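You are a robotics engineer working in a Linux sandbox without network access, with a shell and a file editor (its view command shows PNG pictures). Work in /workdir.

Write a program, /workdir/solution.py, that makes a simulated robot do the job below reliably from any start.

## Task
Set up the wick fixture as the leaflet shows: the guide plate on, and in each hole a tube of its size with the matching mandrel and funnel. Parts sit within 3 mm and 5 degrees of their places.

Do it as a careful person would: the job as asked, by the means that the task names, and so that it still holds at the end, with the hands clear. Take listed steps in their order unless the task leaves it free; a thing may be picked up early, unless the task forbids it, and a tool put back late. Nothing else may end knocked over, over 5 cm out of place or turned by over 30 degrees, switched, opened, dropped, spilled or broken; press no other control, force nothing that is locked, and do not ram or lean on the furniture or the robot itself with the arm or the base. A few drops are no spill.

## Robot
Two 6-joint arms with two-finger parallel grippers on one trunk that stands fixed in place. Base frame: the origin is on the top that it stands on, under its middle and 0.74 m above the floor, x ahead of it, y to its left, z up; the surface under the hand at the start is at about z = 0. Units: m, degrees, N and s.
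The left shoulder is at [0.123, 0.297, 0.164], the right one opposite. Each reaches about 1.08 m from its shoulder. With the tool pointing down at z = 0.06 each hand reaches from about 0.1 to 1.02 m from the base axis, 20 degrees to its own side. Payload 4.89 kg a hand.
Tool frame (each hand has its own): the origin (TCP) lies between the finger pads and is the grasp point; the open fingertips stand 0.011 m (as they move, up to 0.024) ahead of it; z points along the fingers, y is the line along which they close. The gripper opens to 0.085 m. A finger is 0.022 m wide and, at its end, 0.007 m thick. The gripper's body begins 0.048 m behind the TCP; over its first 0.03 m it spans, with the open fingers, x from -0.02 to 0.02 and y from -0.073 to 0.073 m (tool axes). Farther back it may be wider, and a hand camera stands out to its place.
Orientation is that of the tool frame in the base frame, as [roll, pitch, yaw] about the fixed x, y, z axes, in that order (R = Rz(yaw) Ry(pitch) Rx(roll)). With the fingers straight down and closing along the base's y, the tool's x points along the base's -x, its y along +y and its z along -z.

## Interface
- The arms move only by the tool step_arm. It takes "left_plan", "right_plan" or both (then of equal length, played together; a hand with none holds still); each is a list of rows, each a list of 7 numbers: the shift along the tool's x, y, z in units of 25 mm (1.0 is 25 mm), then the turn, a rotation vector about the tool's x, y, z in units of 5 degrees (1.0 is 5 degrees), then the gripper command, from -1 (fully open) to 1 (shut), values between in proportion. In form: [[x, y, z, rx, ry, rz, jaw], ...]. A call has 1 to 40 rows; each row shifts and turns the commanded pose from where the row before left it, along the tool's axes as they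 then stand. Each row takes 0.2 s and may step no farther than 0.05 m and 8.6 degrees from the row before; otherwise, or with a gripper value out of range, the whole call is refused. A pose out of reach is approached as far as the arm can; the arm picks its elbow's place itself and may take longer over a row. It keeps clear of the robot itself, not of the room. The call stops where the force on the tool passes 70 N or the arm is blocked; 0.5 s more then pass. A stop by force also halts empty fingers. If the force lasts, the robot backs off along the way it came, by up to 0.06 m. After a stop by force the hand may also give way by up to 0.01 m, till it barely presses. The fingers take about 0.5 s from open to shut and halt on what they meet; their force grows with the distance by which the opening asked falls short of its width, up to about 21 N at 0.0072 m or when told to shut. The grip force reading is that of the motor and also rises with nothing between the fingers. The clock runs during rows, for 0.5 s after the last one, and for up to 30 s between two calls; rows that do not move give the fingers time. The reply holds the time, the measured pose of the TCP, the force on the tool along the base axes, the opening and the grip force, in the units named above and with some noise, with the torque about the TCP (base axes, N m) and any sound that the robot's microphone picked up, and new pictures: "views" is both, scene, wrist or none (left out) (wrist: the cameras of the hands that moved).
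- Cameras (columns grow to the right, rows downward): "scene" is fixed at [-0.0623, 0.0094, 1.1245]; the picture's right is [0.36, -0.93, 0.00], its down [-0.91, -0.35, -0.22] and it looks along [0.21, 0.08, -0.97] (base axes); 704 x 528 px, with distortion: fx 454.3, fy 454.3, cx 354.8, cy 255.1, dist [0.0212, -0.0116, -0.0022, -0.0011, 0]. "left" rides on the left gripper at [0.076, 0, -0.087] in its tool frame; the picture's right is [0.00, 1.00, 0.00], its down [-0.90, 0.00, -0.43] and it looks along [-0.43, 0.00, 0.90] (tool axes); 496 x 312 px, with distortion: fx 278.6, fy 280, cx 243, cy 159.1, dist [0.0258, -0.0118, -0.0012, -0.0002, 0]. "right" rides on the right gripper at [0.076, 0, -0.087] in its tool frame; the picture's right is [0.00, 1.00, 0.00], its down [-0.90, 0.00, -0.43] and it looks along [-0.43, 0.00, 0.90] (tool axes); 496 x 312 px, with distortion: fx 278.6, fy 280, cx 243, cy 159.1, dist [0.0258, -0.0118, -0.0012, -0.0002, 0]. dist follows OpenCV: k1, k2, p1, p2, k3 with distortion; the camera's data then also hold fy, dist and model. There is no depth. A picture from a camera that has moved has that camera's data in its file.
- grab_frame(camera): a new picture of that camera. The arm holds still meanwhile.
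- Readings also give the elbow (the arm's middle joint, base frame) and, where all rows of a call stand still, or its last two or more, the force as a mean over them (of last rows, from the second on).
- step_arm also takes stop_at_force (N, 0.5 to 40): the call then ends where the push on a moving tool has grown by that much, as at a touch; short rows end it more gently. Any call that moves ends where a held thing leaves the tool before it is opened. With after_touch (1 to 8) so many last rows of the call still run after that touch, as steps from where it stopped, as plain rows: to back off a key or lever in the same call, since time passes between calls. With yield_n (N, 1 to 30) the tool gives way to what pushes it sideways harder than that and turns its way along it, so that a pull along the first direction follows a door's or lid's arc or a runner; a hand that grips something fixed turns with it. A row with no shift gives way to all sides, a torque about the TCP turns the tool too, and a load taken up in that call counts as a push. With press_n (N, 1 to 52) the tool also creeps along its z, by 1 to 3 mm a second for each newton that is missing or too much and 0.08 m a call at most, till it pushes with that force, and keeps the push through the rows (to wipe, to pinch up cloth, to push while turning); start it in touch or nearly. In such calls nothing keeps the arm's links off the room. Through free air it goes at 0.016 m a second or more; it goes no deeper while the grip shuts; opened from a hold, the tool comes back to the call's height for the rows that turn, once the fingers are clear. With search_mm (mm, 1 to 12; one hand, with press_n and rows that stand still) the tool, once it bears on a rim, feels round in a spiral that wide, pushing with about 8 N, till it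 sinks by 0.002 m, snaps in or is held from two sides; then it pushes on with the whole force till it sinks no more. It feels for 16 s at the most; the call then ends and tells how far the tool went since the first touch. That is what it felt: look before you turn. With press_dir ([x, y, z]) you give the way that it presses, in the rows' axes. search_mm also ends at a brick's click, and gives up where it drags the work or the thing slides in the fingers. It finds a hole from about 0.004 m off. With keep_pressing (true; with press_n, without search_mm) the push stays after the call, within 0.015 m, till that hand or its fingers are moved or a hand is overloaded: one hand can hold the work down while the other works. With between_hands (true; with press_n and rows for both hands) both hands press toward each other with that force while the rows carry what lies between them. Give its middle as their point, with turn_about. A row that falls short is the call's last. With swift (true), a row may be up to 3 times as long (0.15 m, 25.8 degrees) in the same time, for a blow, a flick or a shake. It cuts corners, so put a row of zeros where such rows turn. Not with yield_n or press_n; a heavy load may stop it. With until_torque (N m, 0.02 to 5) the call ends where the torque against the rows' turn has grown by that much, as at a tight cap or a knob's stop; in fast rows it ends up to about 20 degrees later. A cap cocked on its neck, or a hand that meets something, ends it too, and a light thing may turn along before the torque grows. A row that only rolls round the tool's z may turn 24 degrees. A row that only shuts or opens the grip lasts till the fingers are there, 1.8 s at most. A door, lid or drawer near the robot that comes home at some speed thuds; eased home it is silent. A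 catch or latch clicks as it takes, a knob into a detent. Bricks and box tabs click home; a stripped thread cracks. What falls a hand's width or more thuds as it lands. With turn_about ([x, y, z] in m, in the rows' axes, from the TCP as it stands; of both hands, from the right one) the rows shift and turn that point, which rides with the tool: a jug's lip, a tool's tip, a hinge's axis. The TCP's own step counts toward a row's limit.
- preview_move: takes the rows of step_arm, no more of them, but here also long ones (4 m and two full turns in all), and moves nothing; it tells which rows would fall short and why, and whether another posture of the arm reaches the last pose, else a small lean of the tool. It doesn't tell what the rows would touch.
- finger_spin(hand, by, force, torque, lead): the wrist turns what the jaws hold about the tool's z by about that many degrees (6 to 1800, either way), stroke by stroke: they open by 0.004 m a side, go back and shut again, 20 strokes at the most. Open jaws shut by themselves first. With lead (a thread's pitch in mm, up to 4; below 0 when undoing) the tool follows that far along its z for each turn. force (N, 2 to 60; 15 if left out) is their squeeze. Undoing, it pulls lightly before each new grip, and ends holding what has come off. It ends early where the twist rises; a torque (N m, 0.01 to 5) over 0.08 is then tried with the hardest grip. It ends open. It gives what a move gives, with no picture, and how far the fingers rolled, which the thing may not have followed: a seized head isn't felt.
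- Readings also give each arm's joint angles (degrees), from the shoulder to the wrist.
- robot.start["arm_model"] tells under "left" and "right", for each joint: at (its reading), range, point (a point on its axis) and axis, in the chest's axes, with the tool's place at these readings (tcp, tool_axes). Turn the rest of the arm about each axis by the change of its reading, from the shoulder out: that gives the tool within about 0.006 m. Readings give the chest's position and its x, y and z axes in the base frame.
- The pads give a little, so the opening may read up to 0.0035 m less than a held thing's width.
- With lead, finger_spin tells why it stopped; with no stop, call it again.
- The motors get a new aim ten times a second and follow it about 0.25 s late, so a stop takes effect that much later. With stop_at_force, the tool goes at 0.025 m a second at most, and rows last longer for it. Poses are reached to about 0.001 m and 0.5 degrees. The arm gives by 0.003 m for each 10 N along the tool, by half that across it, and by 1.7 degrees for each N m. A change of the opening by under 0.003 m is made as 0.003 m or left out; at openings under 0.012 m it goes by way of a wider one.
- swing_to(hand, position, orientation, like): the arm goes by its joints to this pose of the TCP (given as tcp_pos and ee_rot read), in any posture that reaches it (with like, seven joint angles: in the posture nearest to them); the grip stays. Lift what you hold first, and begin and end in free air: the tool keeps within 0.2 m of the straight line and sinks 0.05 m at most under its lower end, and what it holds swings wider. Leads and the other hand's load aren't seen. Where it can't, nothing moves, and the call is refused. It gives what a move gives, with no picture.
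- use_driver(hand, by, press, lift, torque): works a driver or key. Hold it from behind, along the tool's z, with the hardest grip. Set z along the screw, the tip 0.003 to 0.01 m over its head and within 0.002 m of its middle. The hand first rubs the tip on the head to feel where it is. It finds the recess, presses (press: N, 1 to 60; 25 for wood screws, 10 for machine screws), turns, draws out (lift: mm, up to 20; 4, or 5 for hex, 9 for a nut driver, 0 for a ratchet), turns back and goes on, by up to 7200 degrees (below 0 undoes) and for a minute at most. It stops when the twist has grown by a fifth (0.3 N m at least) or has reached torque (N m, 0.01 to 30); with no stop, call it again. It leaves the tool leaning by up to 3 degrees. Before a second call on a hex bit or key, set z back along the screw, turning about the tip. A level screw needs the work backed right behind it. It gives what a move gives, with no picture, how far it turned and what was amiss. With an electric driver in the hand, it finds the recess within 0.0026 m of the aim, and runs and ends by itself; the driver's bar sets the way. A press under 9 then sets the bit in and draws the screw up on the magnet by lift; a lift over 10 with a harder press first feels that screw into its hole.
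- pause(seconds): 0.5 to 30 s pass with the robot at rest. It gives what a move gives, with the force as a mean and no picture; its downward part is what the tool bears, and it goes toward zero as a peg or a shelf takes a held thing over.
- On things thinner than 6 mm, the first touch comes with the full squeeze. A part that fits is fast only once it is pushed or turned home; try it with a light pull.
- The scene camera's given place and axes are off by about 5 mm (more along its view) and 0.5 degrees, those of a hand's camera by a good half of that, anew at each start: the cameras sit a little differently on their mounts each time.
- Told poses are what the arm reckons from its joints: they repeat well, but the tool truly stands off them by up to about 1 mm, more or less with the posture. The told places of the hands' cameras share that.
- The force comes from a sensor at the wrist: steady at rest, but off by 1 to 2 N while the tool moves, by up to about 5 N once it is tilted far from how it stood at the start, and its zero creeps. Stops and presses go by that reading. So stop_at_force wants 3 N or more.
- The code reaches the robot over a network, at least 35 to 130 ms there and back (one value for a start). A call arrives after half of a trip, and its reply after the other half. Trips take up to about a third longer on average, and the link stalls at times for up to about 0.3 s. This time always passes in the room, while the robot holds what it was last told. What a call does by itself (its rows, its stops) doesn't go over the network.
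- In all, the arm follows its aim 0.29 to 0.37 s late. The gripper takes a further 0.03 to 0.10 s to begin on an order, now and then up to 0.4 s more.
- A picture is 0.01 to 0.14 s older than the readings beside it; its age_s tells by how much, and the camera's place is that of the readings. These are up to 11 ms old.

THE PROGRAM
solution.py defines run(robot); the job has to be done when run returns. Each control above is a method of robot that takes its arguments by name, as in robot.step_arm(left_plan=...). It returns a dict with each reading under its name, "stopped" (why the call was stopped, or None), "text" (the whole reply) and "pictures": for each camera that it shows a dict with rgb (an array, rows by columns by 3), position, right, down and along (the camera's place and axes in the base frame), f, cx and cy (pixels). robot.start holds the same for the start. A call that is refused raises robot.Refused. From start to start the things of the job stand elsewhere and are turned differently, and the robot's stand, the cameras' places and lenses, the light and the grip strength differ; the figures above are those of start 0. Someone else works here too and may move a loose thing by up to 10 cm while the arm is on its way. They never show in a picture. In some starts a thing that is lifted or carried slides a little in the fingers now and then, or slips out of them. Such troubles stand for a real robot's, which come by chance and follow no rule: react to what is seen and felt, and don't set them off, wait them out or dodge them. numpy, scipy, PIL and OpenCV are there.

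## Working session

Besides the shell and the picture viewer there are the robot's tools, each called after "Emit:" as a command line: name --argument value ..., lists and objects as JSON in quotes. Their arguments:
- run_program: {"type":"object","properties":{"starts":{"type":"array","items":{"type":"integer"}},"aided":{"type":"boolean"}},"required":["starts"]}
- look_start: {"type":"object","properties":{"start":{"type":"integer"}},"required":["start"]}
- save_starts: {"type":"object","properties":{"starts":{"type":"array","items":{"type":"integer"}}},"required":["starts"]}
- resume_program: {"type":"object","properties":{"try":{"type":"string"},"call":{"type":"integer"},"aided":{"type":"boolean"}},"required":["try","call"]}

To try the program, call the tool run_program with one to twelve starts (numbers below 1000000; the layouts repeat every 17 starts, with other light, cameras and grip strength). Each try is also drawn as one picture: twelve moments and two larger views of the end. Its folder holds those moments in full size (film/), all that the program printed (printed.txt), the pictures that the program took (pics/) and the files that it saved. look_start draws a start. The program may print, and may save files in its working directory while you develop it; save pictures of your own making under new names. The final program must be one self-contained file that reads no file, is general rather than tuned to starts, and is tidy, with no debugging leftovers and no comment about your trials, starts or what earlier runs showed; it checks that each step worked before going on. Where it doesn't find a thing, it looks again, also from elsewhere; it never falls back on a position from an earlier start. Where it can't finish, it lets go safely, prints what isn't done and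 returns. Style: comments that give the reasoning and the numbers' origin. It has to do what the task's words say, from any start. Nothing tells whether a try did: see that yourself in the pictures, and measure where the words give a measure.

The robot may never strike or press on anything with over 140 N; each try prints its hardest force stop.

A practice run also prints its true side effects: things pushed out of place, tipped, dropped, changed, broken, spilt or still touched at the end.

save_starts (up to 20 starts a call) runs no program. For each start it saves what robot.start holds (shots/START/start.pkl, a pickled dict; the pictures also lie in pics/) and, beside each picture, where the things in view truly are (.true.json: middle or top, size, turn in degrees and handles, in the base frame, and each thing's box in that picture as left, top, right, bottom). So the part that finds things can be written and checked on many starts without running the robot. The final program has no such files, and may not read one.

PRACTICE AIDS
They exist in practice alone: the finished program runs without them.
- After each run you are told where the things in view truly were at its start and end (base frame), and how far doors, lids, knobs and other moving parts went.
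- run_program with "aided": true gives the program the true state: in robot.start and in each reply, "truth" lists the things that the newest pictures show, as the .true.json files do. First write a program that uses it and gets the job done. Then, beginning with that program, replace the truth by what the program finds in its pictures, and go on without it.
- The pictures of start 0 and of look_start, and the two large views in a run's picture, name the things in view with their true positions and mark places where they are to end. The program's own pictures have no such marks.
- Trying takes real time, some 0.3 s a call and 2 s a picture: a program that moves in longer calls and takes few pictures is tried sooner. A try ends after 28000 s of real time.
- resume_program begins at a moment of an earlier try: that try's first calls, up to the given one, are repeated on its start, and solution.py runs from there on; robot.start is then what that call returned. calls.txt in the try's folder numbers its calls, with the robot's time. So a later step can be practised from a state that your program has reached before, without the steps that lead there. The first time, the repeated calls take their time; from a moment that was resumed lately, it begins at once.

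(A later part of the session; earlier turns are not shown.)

```bash
cd /workdir/dev; cat p5_place.py
```

```text
# ---------------------------------------------------------------- what is known of the table

@dataclass(eq=False)
class Part:
    kind: str
    wide: bool              # None for a rod till the fingers have measured it
    pose: np.ndarray
    seat: int = None        # which of SEATS it has been put in; the plate counts as in seat 0
    held: np.ndarray = None                         # its pose in the tool frame while it is gripped
    tried: list = field(default_factory=list)       # the grasps chosen for it so far

    @property
    def shape(self):
        return PLATE if self.kind == "plate" else SHAPES[self.kind, self.wide is not False]

    @property
    def width(self):
        return PLATE_SIZE[1] if self.kind == "plate" else 2 * self.shape.radius

    @property
    def middle(self):
        return apply(self.pose, (0, 0, 0 if self.kind == "plate" else self.shape.length / 2))

    @property
    def is_rod(self):
        return self.kind in ("tube", "mandrel")

    def __str__(self):
        return {True: "wide ", False: "narrow ", None: ""}[self.wide] + self.kind

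    def solid(self):
        if self.kind == "plate":
            return bar_solid(self.pose, PLATE_SIZE)
        return cylinder(*apply(self.pose, [(0, 0, 0), (0, 0, self.shape.length)]), self.shape.radius)

    def balls(self, pose):
        """Rows of x, y, z, radius that fill the part at this pose."""
        if self.kind == "plate":
            centres = list(itertools.product(np.linspace(-0.115, 0.115, 20), (-0.012, 0, 0.012), [-0.005]))
            radii = np.full(len(centres), 0.0065)
        else:
            radius, length = self.shape.radius, self.shape.length
            heights = np.linspace(radius, length - radius, int(length / radius))
            centres, radii = heights[:, None] * UP, np.full(len(heights), 1.1 * radius)
        return np.column_stack([apply(pose, centres), radii])


def leaflet_solids(leaflet):
    """The sheet in strips, each as thick as the stand behind it, and the stand's foot."""
    strip = SHEET_HEIGHT / 6
    sheet = [Solid(leaflet @ frame(pitch=SHEET_LEAN) @ frame((0.025, 0, (row + 0.5) * strip + 2 * MM)),
                   (0.027, SHEET_WIDTH / 2, strip / 2)) for row in range(6)]
    return sheet + [Solid(leaflet @ frame((0.6 * STAND_DEPTH, 0, 0.04)), (0.4 * STAND_DEPTH, SHEET_WIDTH / 2, 0.04))]


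def rack_holes(rack):
    return [rack @ frame((seat, 0, RACK_FLOOR - RACK_SIZE[2])) for seat in SEATS]


def copper(views, rack):
    """How much redder than blue the rods in a rack look."""
    points = np.vstack([apply(hole, np.linspace(0.05, 0.10, 12)[:, None] * UP) for hole in rack_holes(rack)])
    colours = []
    for view in views:
        _, index, shown = view.shows(apply(inverse(view.camera), points))
        colours.append(view.image[index][shown])
    red, green, blue = np.vstack(colours).T
    return float(np.mean((red - blue) / (red + green + blue + 40)))


PARKED = (0.44, 0.50, 0.36, 0, 0)
# Where the left hand takes its survey pictures (x, y, z, yaw, pitch); the right one mirrors it.
# All are above the leaflet.  The second round sees what the arms and the leaflet hide in the first.
ROUNDS = (((0.38, 0.52, 0.36, 0, 35), (0.50, 0.45, 0.36, 0, 20), (0.44, 0.12, 0.36, 0, 10), (0.32, 0.14, 0.36, 0, 35)),
          ((0.30, 0.58, 0.36, -20, 35), (0.56, 0.52, 0.36, 0, 15), (0.58, 0.30, 0.36, 0, 15),
           (0.30, 0.28, 0.34, -70, 10), (0.20, 0.14, 0.33, -20, 30), (0.34, -0.04, 0.33, 0, 30)))


class Workplace:
    """The two hands, and the things that they have to find and keep clear of."""

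    def __init__(self, robot):
        self.hands = [Hand(robot, side) for side in ("left", "right")]
        self.troubles = Setback, robot.Refused
        self.leaflet = self.block = None
        self.racks, self.parts, self.first_views = [], [], []

    def room(self, without=()):
        """Everything on the table as solids; what has not been found yet may be anywhere."""
        # The table is 1.2 m wide with the fixture in its middle, and furniture stands 0.2 m off its end.
        middle, half = (0.0, 0.68) if self.block is None else (self.block[1, 3], 0.77)
        solids = [Solid(frame((0.9, middle + side * (half + 0.5), 0)), (0.65, 0.5, 0.55)) for side in (-1, 1)]
        if self.leaflet is None:
            return solids + [Solid(frame((0.80, 0, 0)), (0.45, 1.0, 0.27))]
        # It ends some 0.16 m behind the stand's middle; things as tall as the leaflet stand beyond.
        solids += leaflet_solids(self.leaflet) + [Solid(shifted(frame(self.leaflet[:3, 3]), (0.78, 0, 0)), (0.50, 1.5, 0.27))]
        if not self.parts:
            return solids       # till the parts are found, the hands stay above the tallest of them
        solids += [bar_solid(self.block, BLOCK_SIZE)] + [bar_solid(rack, RACK_SIZE) for rack in self.racks]
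        solids += [cylinder(*apply(self.block, [(post, 0, 0), (post, 0, PIN_TOP - BLOCK_SIZE[2])]), 0.006) for post in POSTS]
        return solids + [part.solid() for part in self.parts if part not in without]

    def other(self, hand):
        return self.hands[1 - self.hands.index(hand)]

    def station(self, hand, station):
        x, y, z, yaw, pitch = station
        return tool((x, y * hand.arm.inward, z), yaw * hand.arm.inward, pitch)

    def gap(self, hand, poses, opening, without=(), load=None):
        """For each pose, the least gap to anything while the other arm is parked."""
        other = self.other(hand)
        robot = MAST + other.arm.solids(self.station(other, PARKED), FULLY_OPEN)
        room_gap, robot_gap = hand.arm.gaps(np.asarray(poses), opening, self.room(without), robot, load)
        return np.minimum(room_gap, robot_gap)

    def go(self, hand, pose, without=(), load=None):
        """Bring a hand to a pose by a clear way."""
        other = self.other(hand)
        room, robot = self.room(without), MAST + other.arm.solids(other.pose, other.opening)
        # The robot has the last word on how near it may come to itself; if it objects, keep farther off.
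        for slack in (0.0, 0.025, 0.05):
            way = route(hand.coordinates(hand.aim), hand.coordinates(pose),
                        lambda poses: hand.arm.gaps(poses, hand.opening, room, robot, load) - np.array([[0], [slack]]))
            if way is not None and hand.can_follow(way):
                return hand.follow(way)
            dbg("   no way", hand.side, slack, way is None)  #D
        raise NoWay(f"the {hand.side} arm finds no clear way")

    def park(self, hand):
        pose = self.station(hand, PARKED)
        if np.linalg.norm((hand.aim - pose)[:3]) > 0.02:
            self.go(hand, pose)

    def call(self, hand):
        """Give the table to this hand."""
        self.park(self.other(hand))

    def look(self, hand, without=()):
        """A picture in which whatever stands in front of other things is marked, save these parts."""
        view, other = hand.look(), self.other(hand)
        # Of its own arm, a camera can see the links from the base to the forearm.
        view.hide_solids(MAST[:4] + hand.arm.solids(hand.pose, hand.opening, 0.01)[:5]
                         + other.arm.solids(other.pose, other.opening, 0.01)[:-1])
        view.hide_hand(other.pose, other.opening)
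        if self.leaflet is not None:
            view.hide_solids(leaflet_solids(self.leaflet))
        for part in self.parts:
            if part not in without and part.kind != "plate":
                balls = part.balls(part.pose)
                view.hide_balls(balls[:, :3], balls[:, 3])
        return view

    def look_at(self, hand, target, pitches, without=(), earlier=(), dislike=lambda sights: 0, drop=0.0):
        """A picture of a point from the best free place; none if there is no such place.

        It is taken from another side than the earlier ones.  dislike rates lines of sight, and
        the other hand keeps room to go down by drop.
        """
        choices = np.array(list(itertools.product(range(-180, 180, 10), pitches, (0.21, 0.25, 0.30))))
        poses = tools(np.column_stack([np.zeros((len(choices), 3)), choices[:, :2], np.zeros(len(choices))]))
        cameras = poses @ hand.mount.told
        sights = cameras[:, :3, 2]
        poses[:, :3, 3] = target - cameras[:, :3, 3] - choices[:, 2:] * sights
        # With the wrist near the arm's own axis, the elbow swings far for a small move.
        wrists = np.linalg.norm((poses[:, :3, 3] - Arm.REACH_BACK * poses[:, :3, 2] - hand.arm.base)[:, :2], axis=1)
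        costs = dislike(sights) + 20 * choices[:, 2] + 0.05 * np.abs(choices[:, 1] - pitches[0]) + 30 * np.maximum(0.25 - wrists, 0)
        for view in earlier:
            costs[sights @ view.camera[:3, 2] > np.cos(np.radians(28))] = np.inf
        other = self.other(hand)
        robot = MAST + [solid for depth in (0, drop) for solid in other.arm.solids(shifted(other.pose, -depth * UP), other.opening)]
        costs[np.min(hand.arm.gaps(poses, FULLY_OPEN, self.room(), robot), axis=0) < 1.5 * ROOM_MARGIN] = np.inf
        for index in np.argsort(costs)[:min(np.isfinite(costs).sum(), 12):4]:
            with suppress(NoWay):
                self.go(hand, poses[index])
                if hand.asked_opening < FULLY_OPEN:
                    hand.grip(FULLY_OPEN)
                return [self.look(hand, without)]
        return []

    def look_round(self, hand, stations, without=()):
        self.call(hand)
        views = []
        for station in stations:
            with suppress(NoWay):
                self.go(hand, self.station(hand, station))
                views.append(self.look(hand, without))
        return views

    def survey(self):
        """Find everything, and learn how both cameras sit."""
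        for hand in self.hands:
            if hand.aim[2, 3] < PARKED[2]:
                hand.line_to(shifted(hand.aim, (PARKED[2] - hand.aim[2, 3]) * UP))
        # The hand that is farther out on its own side parks first.
        hands = sorted(self.hands, key=lambda hand: hand.aim[1, 3] * hand.arm.inward)
        views = []
        for stations in ROUNDS:
            for hand in hands:
                views += self.look_round(hand, stations)
            try:
                if self.block is None:
                    self.find_fixture(views, hands[::-1])
                return self.find_parts(views)
            except Setback as setback:
                dbg("survey setback", setback)  #D
                failure = setback
        raise failure

    def find_fixture(self, views, hands):
        leaflet, share = find_leaflet(views)
        dbg("leaflet", leaflet, share)  #D
        if share < 0.25:
            raise Setback("the leaflet was not found")
        self.leaflet = leaflet
        for view in views:
            view.hide_solids(leaflet_solids(leaflet))
        block, score = find_bars(views, BLOCK, 6)[0]
        dbg("block", block, score)  #D
        if score < 0.4:
            raise Setback("the fixture was not found")
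        for hand in hands:
            hand.block = self.calibrate(hand, block)
        self.block = hands[0].block

    def calibrate(self, hand, block):
        """Turning and tilting the hand over the block tells the camera's own error from the block's place."""
        self.call(hand)
        side = hand.arm.inward
        poses = np.array([tool(block[:3, 3], side * yaw, pitch) @ frame((0, 0, -ahead)) for yaw, pitch, ahead
                          in ((0, 35, 0.19), (50, 0, 0.15), (0, -20, 0.20), (-40, 0, 0.26), (-110, 0, 0.15), (-40, 0, 0.14))])
        views = []
        for pose in poses[self.gap(hand, poses, FULLY_OPEN) > ROBOT_MARGIN]:
            with suppress(NoWay):
                self.go(hand, pose)
                views.append(self.look(hand))
        if len(views) < 3:
            raise Setback(f"the {hand.side} hand cannot look at the fixture")
        block, _ = best_match(views, BLOCK, around(block, x=(0.008, 0.002), y=(0.008, 0.002), yaw=(2, 1)), blur=3)
        block, support = calibrate(views, block)
        dbg("calibrated", hand.side, len(views), block, support, hand.mount.fix)  #D
        if support < 0.6:
            raise Setback("the fixture does not look as it should")
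        return block

    def find_parts(self, views):
        # Long straight edges abound, so a rack is known by the rods that stand in it.
        stem = SHAPES["tube", False].sunk(RACK_SIZE[2])
        racks = [(np.mean([best_match(views, stem, around(hole, x=(0.003, 0.001), y=(0.003, 0.001)), blur=1.0)[1]
                           for hole in rack_holes(rack)]), rack) for rack, _ in find_bars(views, RACK, 24)[:6]]
        racks = sorted(racks, key=lambda pair: -pair[0])
        dbg("racks", np.array([r[0] for r in racks]), *[r[1] for r in racks[:2]], [copper(views, r[1]) for r in racks[:2]])  #D
        if len(racks) < 2 or racks[1][0] < 0.3:
            raise Setback("the racks were not found")
        racks = sorted((rack for _, rack in racks[:2]), key=lambda rack: -copper(views, rack))
        parts = [Part(kind, None, hole) for kind, rack in zip(("tube", "mandrel"), racks) for hole in rack_holes(rack)]
        for view in views:
            view.hide_solids([bar_solid(self.block, BLOCK_SIZE)] + [bar_solid(rack, RACK_SIZE) for rack in racks])
        plates = [match for match in find_bars(views, PLATE, 16) if np.linalg.norm((match[0] - self.block)[:2, 3]) > 0.04]
        dbg("plate", plates[0][0], [round(s, 2) for _, s in plates[:3]])  #D
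        if not plates or plates[0][1] < 0.45:
            raise Setback("the guide plate was not found")
        parts.append(Part("plate", None, plates[0][0]))
        for wide in (True, False):
            for place, strength in funnel_candidates(views, wide, 2):
                dbg("funnel", wide, place, strength)  #D
                if strength < 0.15:
                    raise Setback("a funnel was not found")
                parts.append(Part("funnel", wide, frame((*place, 0))))
        self.racks, self.parts, self.first_views = racks, parts, views
```

```bash
cd /workdir/dev; cat p6_sight.py
```

```text
# ------------------------------------------------------------------------ seeing where a part is

SEEN = 0.33             # least score of a part that is there; a true fit scores 0.45 to 0.9


@dataclass
class Kind:
    """How a kind of part is held and where it ends."""
    grip_depth: float       # how far below its top the fingertips go
    seated: float           # height of its origin in the finished fixture
    entry: float            # height of its origin when it just touches what it goes into or onto
    push: float             # N that end a careful descent; the reading wanders by 2 N
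    slack: float = 0.0045   # how far from its seat's height it counts as home; a catch holds it 8 mm or more above
    seen: float = SEEN      # least score in its seat


# In the leaflet's order.  A mandrel can only catch on its tube's rim, and little of it shows when home.
KINDS = {"plate": Kind(0.0075, PLATE_TOP, PIN_TOP + PLATE_SIZE[2], 6.0),
         "tube": Kind(0.027, 0.008, PLATE_TOP, 5.0),
         "mandrel": Kind(0.022, 0.0205, 0.118, 4.0, slack=0.010, seen=0.23),
         "funnel": Kind(0.015, 0.108, 0.1455, 4.0)}
FROM_THE_SIDE, FROM_ABOVE = (-40, -30, -20), (15, 30, 0, -15)       # pitches of a hand that looks


class Sight(Workplace):
    """Measures parts on the table, in the fingers and in the fixture, and finds lost ones."""

    def in_seat(self, kind, seat=0):
        return next((part for part in self.parts if part.kind == kind and part.seat == seat), None)

    def free_seat(self, part):
        if part.kind == "plate":
            return 0
        return next((seat for seat, wide in enumerate(SEAT_IS_WIDE)
                     if part.wide in (wide, None) and not self.in_seat(part.kind, seat)), None)

    def goal(self, block, part, seat):
        along = 0 if part.kind == "plate" else SEATS[seat]
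        return block @ frame((along, 0, KINDS[part.kind].seated - BLOCK_SIZE[2]))

    def locate(self, views, part):
        """Fit a part that rests about where it was last seen; tells how well the pictures bear it out."""
        level = frame(part.middle, heading(part.pose[:2, 0]))
        if part.is_rod and lean(part.pose) < 10:
            # From above, a thin rod cannot be told to a millimetre; the hole that it stands in can.
            rack = min(self.racks, key=lambda rack: np.linalg.norm((rack - part.pose)[:2, 3]))
            if np.abs(inverse(rack) @ part.pose)[0, 3] > RACK_SIZE[0] / 2:
                return 1.0      # it stands in the fixture, where examine() has just measured it
            rack, _ = best_match(views, RACK, around(rack, x=(0.004, 0.001), y=(0.004, 0.001), yaw=(1, 1)))
            rack, support = fit(views, RACK, rack, (2, 2, 0.1, 0.05, 0.05, 1))
            part.pose = min(rack_holes(rack), key=lambda hole: np.linalg.norm((hole - part.pose)[:2, 3]))
        else:
            turn = 0 if part.kind == "funnel" else 2
            grid = around(part.pose, level, x=(0.010, 0.001), y=(0.010, 0.001), yaw=(turn, 1))
            pose, _ = best_match(views, part.shape, grid, stay=0.03)
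            part.pose, support = fit(views, part.shape, pose, (3, 3, 0.1, 0.05, 0.05, 2), level)
        dbg("  located", part, part.pose, support, truth_of(part))  #D
        return support

    def watch(self, hand, part, seat):
        """The other hand's pictures of a part in this hand over its seat, from two sides."""
        def dislike(sights):
            # Best is a look along the jaws' line, about which the part can swing, and not along the row of seats.
            level = unit(sights * (1, 1, 0))
            return 10 * (1 - np.abs(level @ hand.aim[:3, 1])) + 30 * np.maximum(np.abs(level @ self.block[:3, 0]) - 0.88, 0)

        views = []
        for _ in range(2):
            views += self.look_at(self.other(hand), shifted(part.pose, 0.02 * UP)[:3, 3], FROM_THE_SIDE,
                                  [part, self.in_seat("tube", seat)], views, dislike, part.pose[2, 3] - KINDS[part.kind].seated)
        return views

    def in_hand(self, hand, views, part):
        """Where a part now sits in the fingers, and its score.

        It can slide and swing between the pads, but not across them.
        """
        pads = hand.pose @ frame((0, 0, fingertip(hand.opening) - PAD))
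        spread = (1.5, 0.7, 1, 0.5, 1, 0.5)
        near = dict(x=(0.002, 0.0005), z=(0.003, 0.001), pitch=(1.5, 0.5))
        stayed = settle(views, part.shape, around(part.pose, pads, **near), spread, pads)
        far, _ = best_match(views, part.shape, around(part.pose, pads, x=(0.008, 0.002), z=(0.012, 0.003), pitch=(30, 1)), stay=0.1)
        slid = settle(views, part.shape, around(far, pads, **near), spread, pads)
        # Reflections in the metal can pass for a slide, so one has to fit clearly better.
        pose, score = slid if slid[1] > stayed[1] + 0.03 else stayed
        dbg("  in hand", inverse(pads) @ pose @ inverse(part.pose) @ pads, stayed[1], slid[1], "opening", hand.opening, len(views), truth_of(part, pose))  #D
        return pose, score

    def sight_seat(self, hand, views, part, seat):
        """The part's goal as these pictures show it, from the thing that it goes into or onto."""
        goal = self.goal(hand.block, part, seat)
        if part.kind == "plate":
            return goal         # the block is fixed, and each arm has measured it
        if part.kind == "tube":
            pose, support = fit(views, PLATE, self.in_seat("plate").pose, (1, 1, 0.1, 0.05, 0.05, 0.3))
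            if support < 0.35:
                raise Setback("the plate is not seen on its posts")
            goal[:2, 3] = apply(pose, (SEATS[seat], 0, 0))[:2]
        else:
            tube = self.in_seat("tube", seat)
            shape = self.outside_seat(tube)
            pose, _ = best_match(views, shape, around(self.goal(hand.block, tube, seat), x=(0.002, 0.0005), y=(0.002, 0.0005)))
            pose, support = fit(views, shape, pose, (1, 1, 0.1, 0.3, 0.3, 0.05), pose @ frame(shape.length * UP), (2, 1.5, 1.5))
            goal[:2, 3] = apply(pose, shape.length * UP)[:2]
        dbg("  seat", goal, support, (goal - self.goal(hand.block, part, seat))[:2, 3] * 1000)  #D
        # The play in the holes is about a millimetre, so the block alone does where the view is poor.
        return goal if support > 0.5 else self.goal(hand.block, part, seat)

    def outside_seat(self, part):
        """What shows of a part that is home."""
        kind = KINDS[part.kind]
        return part.shape.sunk(kind.entry - kind.seated) if part.is_rod else part.shape

    def at_seat(self, views, part, goal):
        """The pose and score of a part that is home or has caught a little above."""
        grid = around(shifted(goal, 0.006 * UP), x=(0.002, 0.001), y=(0.002, 0.001), z=(0.009, 0.001))
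        pose, _ = best_match(views, self.outside_seat(part), grid, blur=1.0)
        return settle(views, self.outside_seat(part), [pose], (0.7, 0.7, 1, 0.5, 0.5, 0.5))

    def is_home(self, part, goal, pose, score):
        error = inverse(goal) @ pose
        dbg("check", part, error, score, truth_of(part, pose))  #D
        kind = KINDS[part.kind]
        return (score > kind.seen and np.linalg.norm(error[:2, 3]) < 3 * MM and abs(error[2, 3]) < kind.slack
                and lean(error) < (1.5 if part.kind == "plate" else 4))

    # -- finding a part again

    def resting_poses(self, views, part, guess):
        """The best pose and its score for each way in which a part may rest near a guess."""
        shape, middle = part.shape, Part(part.kind, part.wide, guess).middle
        level = frame(middle, heading(guess[:2, 0]))
        if part.kind == "plate":
            grid = around(guess, x=(0.010, 0.002), y=(0.010, 0.002), yaw=(3, 1))
            return [settle(views, shape, grid, (3, 3, 0.1, 0.05, 0.05, 2))]
        if part.kind == "funnel":
            # On its side it rests on its skirt and its rim, which tips it by 10 degrees.
            ways = [frame((*middle[:2], 0)), frame((*middle[:2], shape.length), pitch=180)]
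            ways += [lying(shape, middle, yaw, 10) for yaw in range(0, 360, 15)]
            return [settle(views, shape, around(way, level, x=(0.014, 0.002), y=(0.014, 0.002)), (2, 2, 0.1, 0.05, 0.05, 8), level)
                    for way in ways]
        if lean(guess) < 10:
            grid = around(guess, x=(0.002, 0.001), y=(0.002, 0.001), pitch=(2, 1), roll=(2, 1))
            return [(guess, best_match(views, shape.sunk(RACK_SIZE[2]), grid, blur=1.0)[1])]
        yaw, slope = heading(guess[:2, 2]), 90 - lean(guess)
        pose, _ = max((best_match(views, shape, around(lying(shape, middle, yaw, slope + more), level, x=(0.016, 0.004),
                                                       y=(0.008, 0.002), yaw=(6, 1.5))) for more in range(-9, 10, 3)),
                      key=lambda match: match[1])
        pose, _ = fit(views, shape, pose, (2, 2, 0.1, 0.05, 2, 2), frame(Part(part.kind, part.wide, pose).middle, yaw))
        # Only its ends tell how it lies lengthwise and which of them is the point.
        turned = pose @ frame(shape.length * UP, roll=180)
        return [best_match(views, shape, around(way, z=(0.020, 0.0005)), blur=1.0) for way in (pose, turned)]

    def examine(self, part, guess, seat=None):
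        """Look closely from three sides whether a part is about there, or in that seat, and how."""
        part.pose = guess
        target = part.middle + (0.03 * UP if part.is_rod and lean(guess) < 10 else 0)
        for hand in sorted(self.hands, key=lambda hand: -target[1] * hand.arm.inward):
            self.call(hand)
            views = []
            for _ in range(3):
                views += self.look_at(hand, target, FROM_ABOVE if seat is None else FROM_THE_SIDE + (0,), [part], views)
            if len(views) > 1:
                break
        else:
            return False
        if seat is None:
            pose, score = max(self.resting_poses(views, part, guess), key=lambda match: match[1])
        else:
            pose, score = self.at_seat(views, part, guess)
            part.seat = seat if self.is_home(part, guess, pose, score) else None
        dbg("examined", part, pose, lean(pose), score, len(views), truth_of(part, pose))  #D
        part.pose = pose
        return score > SEEN or part.seat is not None

    def guesses(self, views, part):
        """Where pictures from high above suggest a part, best first."""
        for view in views:
            view.hide_solids([bar_solid(self.block, BLOCK_SIZE)] + [bar_solid(rack, RACK_SIZE) for rack in self.racks])
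        if part.kind == "plate":
            return [pose for pose, score in find_bars(views, PLATE, 16)[:3] if score > 0.3]
        if part.kind == "funnel":
            return [frame((*place, 0)) for place, strength in funnel_candidates(views, part.wide, 3) if strength > 0.1]
        return find_fallen_rods(views, self.first_views, part.shape, 3)[:3]

    def find_again(self, part, near_seat):
        """Look where a part was to go, where it last rested, and then over the whole table."""
        last, seat = part.pose, self.free_seat(part)
        if near_seat and seat is not None and self.examine(part, self.goal(self.block, part, seat), seat):
            return
        if last[2, 3] < 0.05 and self.examine(part, last):
            return
        views = []
        for stations in ROUNDS:
            for hand in self.hands:
                views += self.look_round(hand, stations, [part])
            if any(self.examine(part, guess) for guess in self.guesses(views, part)):
                return
        part.pose = last
        raise Setback(f"the {part} is not to be found")
```

```bash
cd /workdir/dev; cat p7_job.py devlog.py
```

```text
# ------------------------------------------------------------------------------------ the job

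HOVER = 0.010           # gap at which the hand stops for a last look
PLAY = 0.009            # gap between each open finger and the part
TIGHT = 0.003           # least gap to other things at a grasp
TRIES = 6               # for each part


def grasps(part):
    """Tool poses that take a part as it rests, with what speaks against each."""
    depth, axis = KINDS[part.kind].grip_depth, part.pose[:3, 2]
    standing = lean(part.pose) < 10
    if part.kind == "plate":
        tops = [(apply(part.pose, (along, 0, 0)), 200 * abs(along)) for along in (0, -0.02, 0.02)]
        yaws = heading(part.pose[:2, 0]) + np.array([0, 180])
    else:
        tops = [(apply(part.pose, part.shape.length * UP), 0)]
        yaws = np.arange(-180, 180, 15) if abs(axis[2]) > 0.98 else heading(axis) + np.array([0, 180])
    # A part that has fallen over is taken aslant, so that the hand can turn it by 90 degrees.
    pitches = (0, 15, -15, 30, -25, 45, 55) if standing else (35, -35, 45, -45, 55, 25, -25, 10, -10)
    poses, costs = [], []
    for (top, cost), yaw, pitch in itertools.product(tops, yaws, pitches):
        # The pads' lowest corner goes to the grip depth, but keeps a millimetre off the table.
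        corner = PAD * (np.cos(np.radians(pitch)) + abs(np.sin(np.radians(pitch))))
        pads = top + ((corner if standing else 0.008) - depth) * axis
        pads[2] = max(pads[2], corner + MM)
        poses.append(tool(pads, yaw, pitch) @ frame((0, 0, PAD - fingertip(part.width))))
        costs.append(cost + 0.1 * abs(pitch) + 0.01 * abs(wrap(yaw)))
    return np.array(poses), np.array(costs)


def raised(poses, height):
    poses = np.array(poses)
    poses[..., 2, 3] += height
    return poses


def tightness(gaps):
    """The cost of a gap: none from the usual margin up, and no way at all under the least."""
    return np.where(gaps < TIGHT, np.inf, np.maximum(ROOM_MARGIN - gaps, 0) / MM)


def tipped_over(part, grasp):
    """A funnel that stands on its mouth is too far round for one grip, so it is first put on its side."""
    return turned_about(part.pose, part.middle, (-80 if tool_angles(grasp)[1] > 0 else 80) * grasp[:3, 1])


class Job(Sight):
    """Takes the parts to the fixture, one by one."""

    # -- choosing how to hold a part

    def column(self, hand, poses, rise, part):
        """The least gap while the open hand goes straight up from each pose."""
        return np.min([self.gap(hand, raised(poses, height), part.width + 2 * PLAY, [part])
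                       for height in (0, rise / 2, rise)], axis=0)

    def way_out(self, part, pose):
        """How far a part at this pose has to rise to be free of what it stands in or on."""
        heights = np.arange(0.02, 0.13, 0.005)
        balls = part.balls(pose)
        free = gap_to_solids(balls[:, :3] + heights[:, None, None] * UP, balls[:, 3], self.room([part])) > HOVER
        return heights[free.argmax()]

    def setting(self, hand, part, held, goal):
        """The best tool pose that has a held part at its goal, and its cost; round parts may be turned at will."""
        turns = (0, 180) if part.kind == "plate" else range(0, 360, 15) if lean(goal) < 10 else (0,)
        poses = np.array([goal @ frame(yaw=turn) for turn in turns]) @ inverse(held)
        yaws, pitches, _ = np.transpose([tool_angles(pose) for pose in poses])
        costs = tightness(self.column(hand, poses, self.way_out(part, goal), part)) + 0.03 * np.abs(yaws)
        costs[(poses[:, 2, 2] > -0.4) | (np.abs(pitches) > 66)] = np.inf
        return poses[costs.argmin()], costs.min()

    def plan(self, part, hands, failed):
        """The hand and the grasp that best serve both ends of the trip; those that failed come later."""
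        seat = self.free_seat(part)
        if seat is None:
            raise Setback(f"there is no seat left for a {part}")
        poses, costs = grasps(part)
        options = []
        for hand in hands:
            total = costs + tightness(self.column(hand, poses, KINDS[part.kind].grip_depth + HOVER, part))
            # Other things being equal, each hand keeps to its own side.
            total += 2 * (part.pose[1, 3] * hand.arm.inward < 0)
            options += [(cost + 6 * failed.count((hand, index)), hand, index) for index, cost in enumerate(total)]
        best = np.inf, None, None
        for cost, hand, index in sorted(options, key=lambda option: option[0]):
            if cost < best[0]:
                goal = tipped_over(part, poses[index]) if lean(part.pose) > 150 else self.goal(self.block, part, seat)
                cost += self.setting(hand, part, inverse(poses[index]) @ part.pose, goal)[1]
                best = min(best, (cost, hand, index), key=lambda option: option[0])
        cost, hand, index = best
        if hand is None:
            raise Setback(f"no hand can take the {part} where it is")
        dbg("plan", part, hand.side, cost, poses[index][:3, 3], tool_angles(poses[index]))  #D
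        part.tried.append((hand, index))
        return hand, poses[index]

    # -- moving a part

    def approach(self, part):
        """Bring an open hand over a part, looking twice on the way; returns the hand and the grasp."""
        above = KINDS[part.kind].grip_depth + HOVER if lean(part.pose) < 10 else 0.045
        failed = list(part.tried)
        hand, grasp = self.plan(part, self.hands, failed)
        self.call(hand)
        stands = np.array([raised(grasp, above) @ frame((0, 0, -0.05)), raised(grasp, above + 0.05)])
        self.go(hand, stands[int(self.gap(hand, stands[:1], hand.opening)[0] < ROOM_MARGIN)])
        hand.grip(part.width + 2 * PLAY)
        views = [self.look(hand, [part])]
        if self.locate(views, part) < 0.4:
            raise Setback(f"the {part} is not where it was")
        _, grasp = self.plan(part, [hand], failed)
        self.go(hand, raised(grasp, above))
        views.append(self.look(hand, [part]))
        before = part.pose
        if self.locate(views[1:], part) < 0.4 or np.linalg.norm((part.pose - before)[:3, 3]) > 5 * MM:
            raise Setback(f"the {part} has moved")
        self.locate(views, part)
        poses, _ = grasps(part)
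        grasp = poses[np.linalg.norm((poses - grasp)[:, :3], axis=(1, 2)).argmin()]
        hand.line_to(raised(grasp, above))
        return hand, grasp

    def grip(self, hand, part, grasp):
        """Go down onto a part and take it."""
        hand.feel((grasp - hand.aim)[2, 3] * UP, 4.0)
        if np.linalg.norm((hand.pose - grasp)[:3, 3]) > 2.5 * MM:
            raise Setback(f"the fingers did not get to the {part}")
        hand.grip(0.0)
        dbg("gripped", hand.opening, hand.force, (hand.pose - grasp)[:3, 3] * 1000)  #D
        if abs(hand.opening - part.width) > 0.0035:
            hand.grip(part.width + 2 * PLAY)
            raise Setback(f"the fingers missed the {part}")
        if part.is_rod:
            # The two sizes are 2 mm apart, and the opening reads them to 0.4 mm.
            part.wide = bool(hand.opening > SHAPES[part.kind, True].radius + SHAPES[part.kind, False].radius + 0.2 * MM)
        part.held = inverse(hand.pose) @ part.pose
        part.held[1, 3] -= apply(inverse(hand.pose), part.middle)[1]        # the jaws have centred it
        self.look(hand)  #D
        dbg("  closed", truth_of(part, hand.pose @ part.held))  #D

    def check_grip(self, hand, part):
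        if not hand.holding:
            raise Setback(f"the {part} has slipped out")

    def draw_out(self, hand, part, height):
        """Lift a held part straight up.  One that binds would take other things along, so it is left in."""
        start = hand.aim
        free = hand.feel(height * UP, 8.0, 2 * MM + height / 10)
        self.check_grip(hand, part)
        if not free:
            hand.feel((start - hand.aim)[2, 3] * UP, 8.0)
            self.let_go(hand, part)
            raise Setback(f"the {part} binds")

    def carry(self, hand, part, pose):
        self.go(hand, pose, [part], part.balls(part.held))
        self.check_grip(hand, part)

    @contextmanager
    def in_the_air(self, hand, part):
        """For a while, count a part where the hand has it, and then again where it last rested."""
        rested, part.pose = part.pose, hand.pose @ part.held
        try:
            yield
        finally:
            part.pose = rested

    def line_up(self, hand, part, seat):
        """Hold a part over its seat and measure both, till they agree; returns the tool pose that has it home."""
        kind = KINDS[part.kind]
        pose, cost = self.setting(hand, part, part.held, self.goal(hand.block, part, seat))
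        if np.isinf(cost):
            raise Setback(f"the {part} cannot be set down as it is held")
        for _ in range(4):
            self.carry(hand, part, raised(pose, kind.entry - kind.seated + 2 * HOVER))
            with self.in_the_air(hand, part):
                # A hand's own camera looks along a rod and cannot tell its lean; the plate it sees well.
                views = [] if part.kind == "plate" else self.watch(hand, part, seat)
                views.append(self.look(hand, [part, self.in_seat("tube", seat)]))
                now, score = self.in_hand(hand, views, part)
            if score < SEEN:
                raise Setback(f"the {part} is not seen in the fingers")
            part.held, balls = inverse(hand.pose) @ now, part.balls(now)
            for view in views:
                view.hide_balls(balls[:, :3], balls[:, 3])
            goal = self.sight_seat(hand, views, part, seat)
            if part.kind == "plate":
                goal = goal @ frame(yaw=180 * (goal[:3, 0] @ now[:3, 0] < 0))
            else:
                goal = frame(goal[:3, 3]) @ inverse(along_axis(now[:3, 3], now[:3, 2])) @ now
            pose = goal @ inverse(part.held)
            dbg("  error", inverse(now) @ goal)  #D
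            # A small correction comes out true without another look.
            if np.linalg.norm((now - goal)[:2, 3]) < 7 * MM and lean(now) < 3.5:
                return pose
        raise Setback(f"the {part} does not stay still in the fingers")

    def lower(self, hand, part, pose, rise):
        """Lower a held part till the tool is at pose, feeling it past edges; tells whether it got there."""
        kind, before = KINDS[part.kind], np.inf
        hand.line_to(raised(pose, rise))
        while True:
            hand.feel(((pose - hand.pose)[2, 3] - kind.slack) * UP, kind.push)
            self.check_grip(hand, part)
            aside, above = np.linalg.norm((hand.pose - pose)[:2, 3]), (hand.pose - pose)[2, 3]
            dbg("  feel", 0, above * 1000, (hand.pose - pose)[:2, 3] * 1000, hand.force, hand.opening)  #D
            if aside > 7 * MM or above < kind.slack or above > before - 2 * MM:
                return aside < 7 * MM and above < kind.slack
            before = above
            # The holes leave half a millimetre of play, and a tube catches at the top of its cone: first on
            # the plate, and 10 mm above its seat on the block, where only a tilt can move its foot.
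            if part.kind == "tube" and above < 0.015:
                hand.rock(pose, np.r_[(pose @ part.held)[:2, 3], PLATE_TOP - PLATE_SIZE[2] / 2], kind.push)
            else:
                hand.search(kind.push + 1, 3 * MM)

    def let_go(self, hand, part):
        hand.grip(part.width + 2 * PLAY)
        hand.line_to(raised(hand.aim, KINDS[part.kind].grip_depth + 0.04), 0.02)

    def put(self, hand, part):
        """Seat a held part, and check by eye that it is home."""
        kind, seat = KINDS[part.kind], self.free_seat(part)
        if seat is None:
            raise Setback(f"there is no seat left for a {part}")
        rise = kind.entry - kind.seated + HOVER
        for _ in range(3):
            pose = self.line_up(hand, part, seat)
            if self.lower(hand, part, pose, rise):
                break
            self.draw_out(hand, part, (pose - hand.pose)[2, 3] + rise)
        else:
            raise Setback(f"the {part} does not go home")
        goal = self.goal(hand.block, part, seat)
        # The plays of plate, tube and funnel add up to nearly 3 mm, and a search leaves them all at one side.
        aside = (goal - hand.pose @ part.held)[:3, 3] * (1, 1, 0)
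        if part.kind == "funnel" and np.linalg.norm(aside) > MM:
            hand.feel(aside + 0.5 * MM * UP, kind.push, MM)
        part.pose = goal
        self.let_go(hand, part)
        views = [self.look(eye, [part]) for eye in ([hand] if part.kind == "plate" else self.hands)]
        if not self.is_home(part, goal, *self.at_seat(views, part, goal)):
            raise Setback(f"the {part} does not look home")
        part.seat = seat

    def set_down(self, hand, part, goal):
        """Put a held part on the table or into its rack, and never let it fall."""
        with suppress(Setback):
            self.call(hand)
            pose, rise = self.setting(hand, part, part.held, goal)[0], self.way_out(part, goal)
            self.carry(hand, part, raised(pose, rise + HOVER))
            self.lower(hand, part, pose, rise)
        if hand.holding:
            hand.feel(-hand.aim[2, 3] * UP, KINDS[part.kind].push, 0.01)
            part.pose = hand.pose @ part.held
            self.let_go(hand, part)

    def place(self, part):
        hand, grasp = self.approach(part)
        self.grip(hand, part, grasp)
        rested = part.pose
        try:
            self.draw_out(hand, part, self.way_out(part, rested) + 0.005)
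            if lean(rested) > 150:
                rested = tipped_over(part, grasp)
            else:
                self.put(hand, part)
        finally:
            if hand.holding:
                self.set_down(hand, part, rested)

    def withdraw(self):
        """Take both hands straight up from whatever they are at; tells whether one had a part at the fixture."""
        at_fixture = False
        for hand in self.hands:
            if hand.asked_opening < FULLY_OPEN and hand.aim[2, 3] < PARKED[2] - 0.03:
                at_fixture |= bool((np.abs(inverse(self.block) @ hand.pose)[:2, 3] < (0.14, 0.06)).all())
                hand.feel(0.05 * UP, 10.0, 0.01)
        return at_fixture

    def finish(self, part):
        """Seat one part, finding it again after each setback; tells whether it is home."""
        near_seat = None
        for _ in range(TRIES):
            try:
                if near_seat is not None:
                    self.find_again(part, near_seat)
                if part.seat is None:
                    self.place(part)
            except self.troubles as trouble:
                print(f"{part}: {trouble}")
                dbg("SETBACK", part, trouble, truth_of(part))  #D
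            if part.seat is not None:
                return True
            near_seat = self.withdraw()
        return False

    def work(self):
        """Follow the leaflet; a step that cannot be finished ends the job, as the next ones rest on it."""
        for kind in KINDS:
            if not all([self.finish(part) for part in self.parts if part.kind == kind]):
                return


def run(robot):
    job = Job(robot)
    try:
        job.survey()
        job.work()
    except job.troubles as trouble:
        print(f"Stopped: {trouble}")
    for hand in job.hands:
        with suppress(*job.troubles):
            job.park(hand)
    left = [str(part) for part in job.parts if part.seat is None] if job.parts else ["all parts"]
    print("Not in place: " + ", ".join(left) if left else "The fixture is set up.")


# ======================= development wrapper (not part of the final program) =======================
import pickle as _pickle, time as _time, traceback as _traceback, builtins as _builtins
_LOG = []
_real_run = run
INJECT = None #INJ
_JOB = [None]
_place = Job.place
def _place2(self, part):
    _JOB[0] = self; self.now = part; return _place(self, part)
Job.place = _place2
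def _pack(reply):
    if not isinstance(reply, dict): return reply
    out = dict(reply)
    if out.get("pictures"):
        out["pictures"] = {c: {**p, "rgb": cv2.imencode(".png", np.ascontiguousarray(p["rgb"]))[1].tobytes()} for c, p in out["pictures"].items()}
    return out
class _Logged:
    def __init__(self, robot):
        self._robot = robot; self.start = robot.start; self.Refused = robot.Refused; self.t = 0.0; self.pics = 0
        _LOG.append(("start", {}, _pack(robot.start)))
        self._rng = np.random.default_rng(int(abs(robot.start["pictures"]["scene"]["rgb"].sum())) % 100000); self._state = {}; self._drops = 0
    def _inject(self, kw):
        """emulate a slip-out early in a carry"""
        key = "left_plan" if "left_plan" in kw else "right_plan"; rows = kw[key]; side = key[:-5]
        if rows[-1][6] < 0.99: self._state.pop(side, None); return
        if side not in self._state:
            part = _JOB[0].now
            self._state[side] = "armed" if self._drops < INJECT["max"] and self._rng.random() < INJECT.get(part.kind, 0) / (1 + 2 * (len(part.tried) > 2)) else "no"; return
        if self._state[side] != "armed" or "stop_at_force" in kw or "press_n" in kw or len(rows) < 3: return
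        self._state[side] = "no"; self._drops += 1
        k = int(self._rng.integers(1, min(len(rows) - 1, 9)))
        rows = [list(r) for r in rows[:k + 3]]
        for r in rows[k:]: r[6] = 0.0
        self._robot.step_arm(**{key: rows})
        reply = dict(self._robot.step_arm(**{key: [[0, 0, 0, 0, 0, 0, 1]]}))
        reply["stopped"] = "INJECTED: the held thing left the tool"
        _LOG.append(("step_arm", kw, _pack(reply))); dbg("INJECT", k)
        return reply
    def __getattr__(self, name):
        def call(**kw):
            if name == "step_arm" and INJECT:
                reply = self._inject(kw)
                if reply: return reply
            try:
                reply = getattr(self._robot, name)(**kw)
            except self._robot.Refused as e:
                _LOG.append((name, kw, {"refused": str(e)})); dbg("REFUSED", name, e); raise
            if reply.get("stopped") and not kw.get("stop_at_force"): dbg("STOPPED", reply["stopped"])
            _LOG.append((name, kw, _pack(reply))); self.t = reply.get("time_s", self.t)
            return reply
        return call
_R = [None]
_OUT = open("debug.txt", "w")
def dbg(*a):
    print(f"[{len(_LOG) - 1} t{_R[0].t:.0f}]", *[_fmt(x) for x in a], file=_OUT, flush=True)
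def _fmt(x):
    if isinstance(x, np.ndarray) and x.shape == (4, 4):
        return str(np.round(x[:3, 3] * 1000, 1).tolist()).replace(" ", "") + str(np.round(Rotation.from_matrix(x[:3, :3]).as_euler("xyz", degrees=True)[::-1], 1).tolist()).replace(" ", "")
    if isinstance(x, np.ndarray): return str(np.round(x.astype(float), 4).tolist()).replace(" ", "")
    if isinstance(x, (float, np.floating)): return f"{x:.4g}"
    return x
def truth_of(part, pose=None):
    """nearest true thing of that kind in the newest reply that has any (aided runs only)"""
    for _, _, r in _LOG[::-1]:
        if r.get("truth") is not None:
            T = [t for t in r["truth"] if (" " + part.kind) in t["name"]]
            if not T: return "T-"
            last = [r for _, _, r in _LOG if "left_tcp_pos" in r][-1]
            c = apply(part.pose if pose is None else pose, (0, 0, -0.005 if part.kind == "plate" else part.shape.length / 2))
            t = min(T, key=lambda t: np.linalg.norm(t["centre"] - c))
            return f"T[{t['name'].split()[0]} {np.round((c - t['centre']) * 1000, 1).tolist()} tilt {t['tilt']} yaw {t['yaw']}]".replace(", ", ",")
    return ""
def run(robot):
    _R[0] = _Logged(robot); t0 = _time.process_time()
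    try:
        _real_run(_R[0])
    except Exception:
        dbg(_traceback.format_exc()); print("CRASH", _traceback.format_exc().splitlines()[-1])
    finally:
        _pickle.dump(_LOG, open("log.pkl", "wb"))
        print("calls", len(_LOG), "pics", sum(l[0] == "grab_frame" for l in _LOG), "sim", _R[0].t, "cpu", round(_time.process_time() - t0))
```

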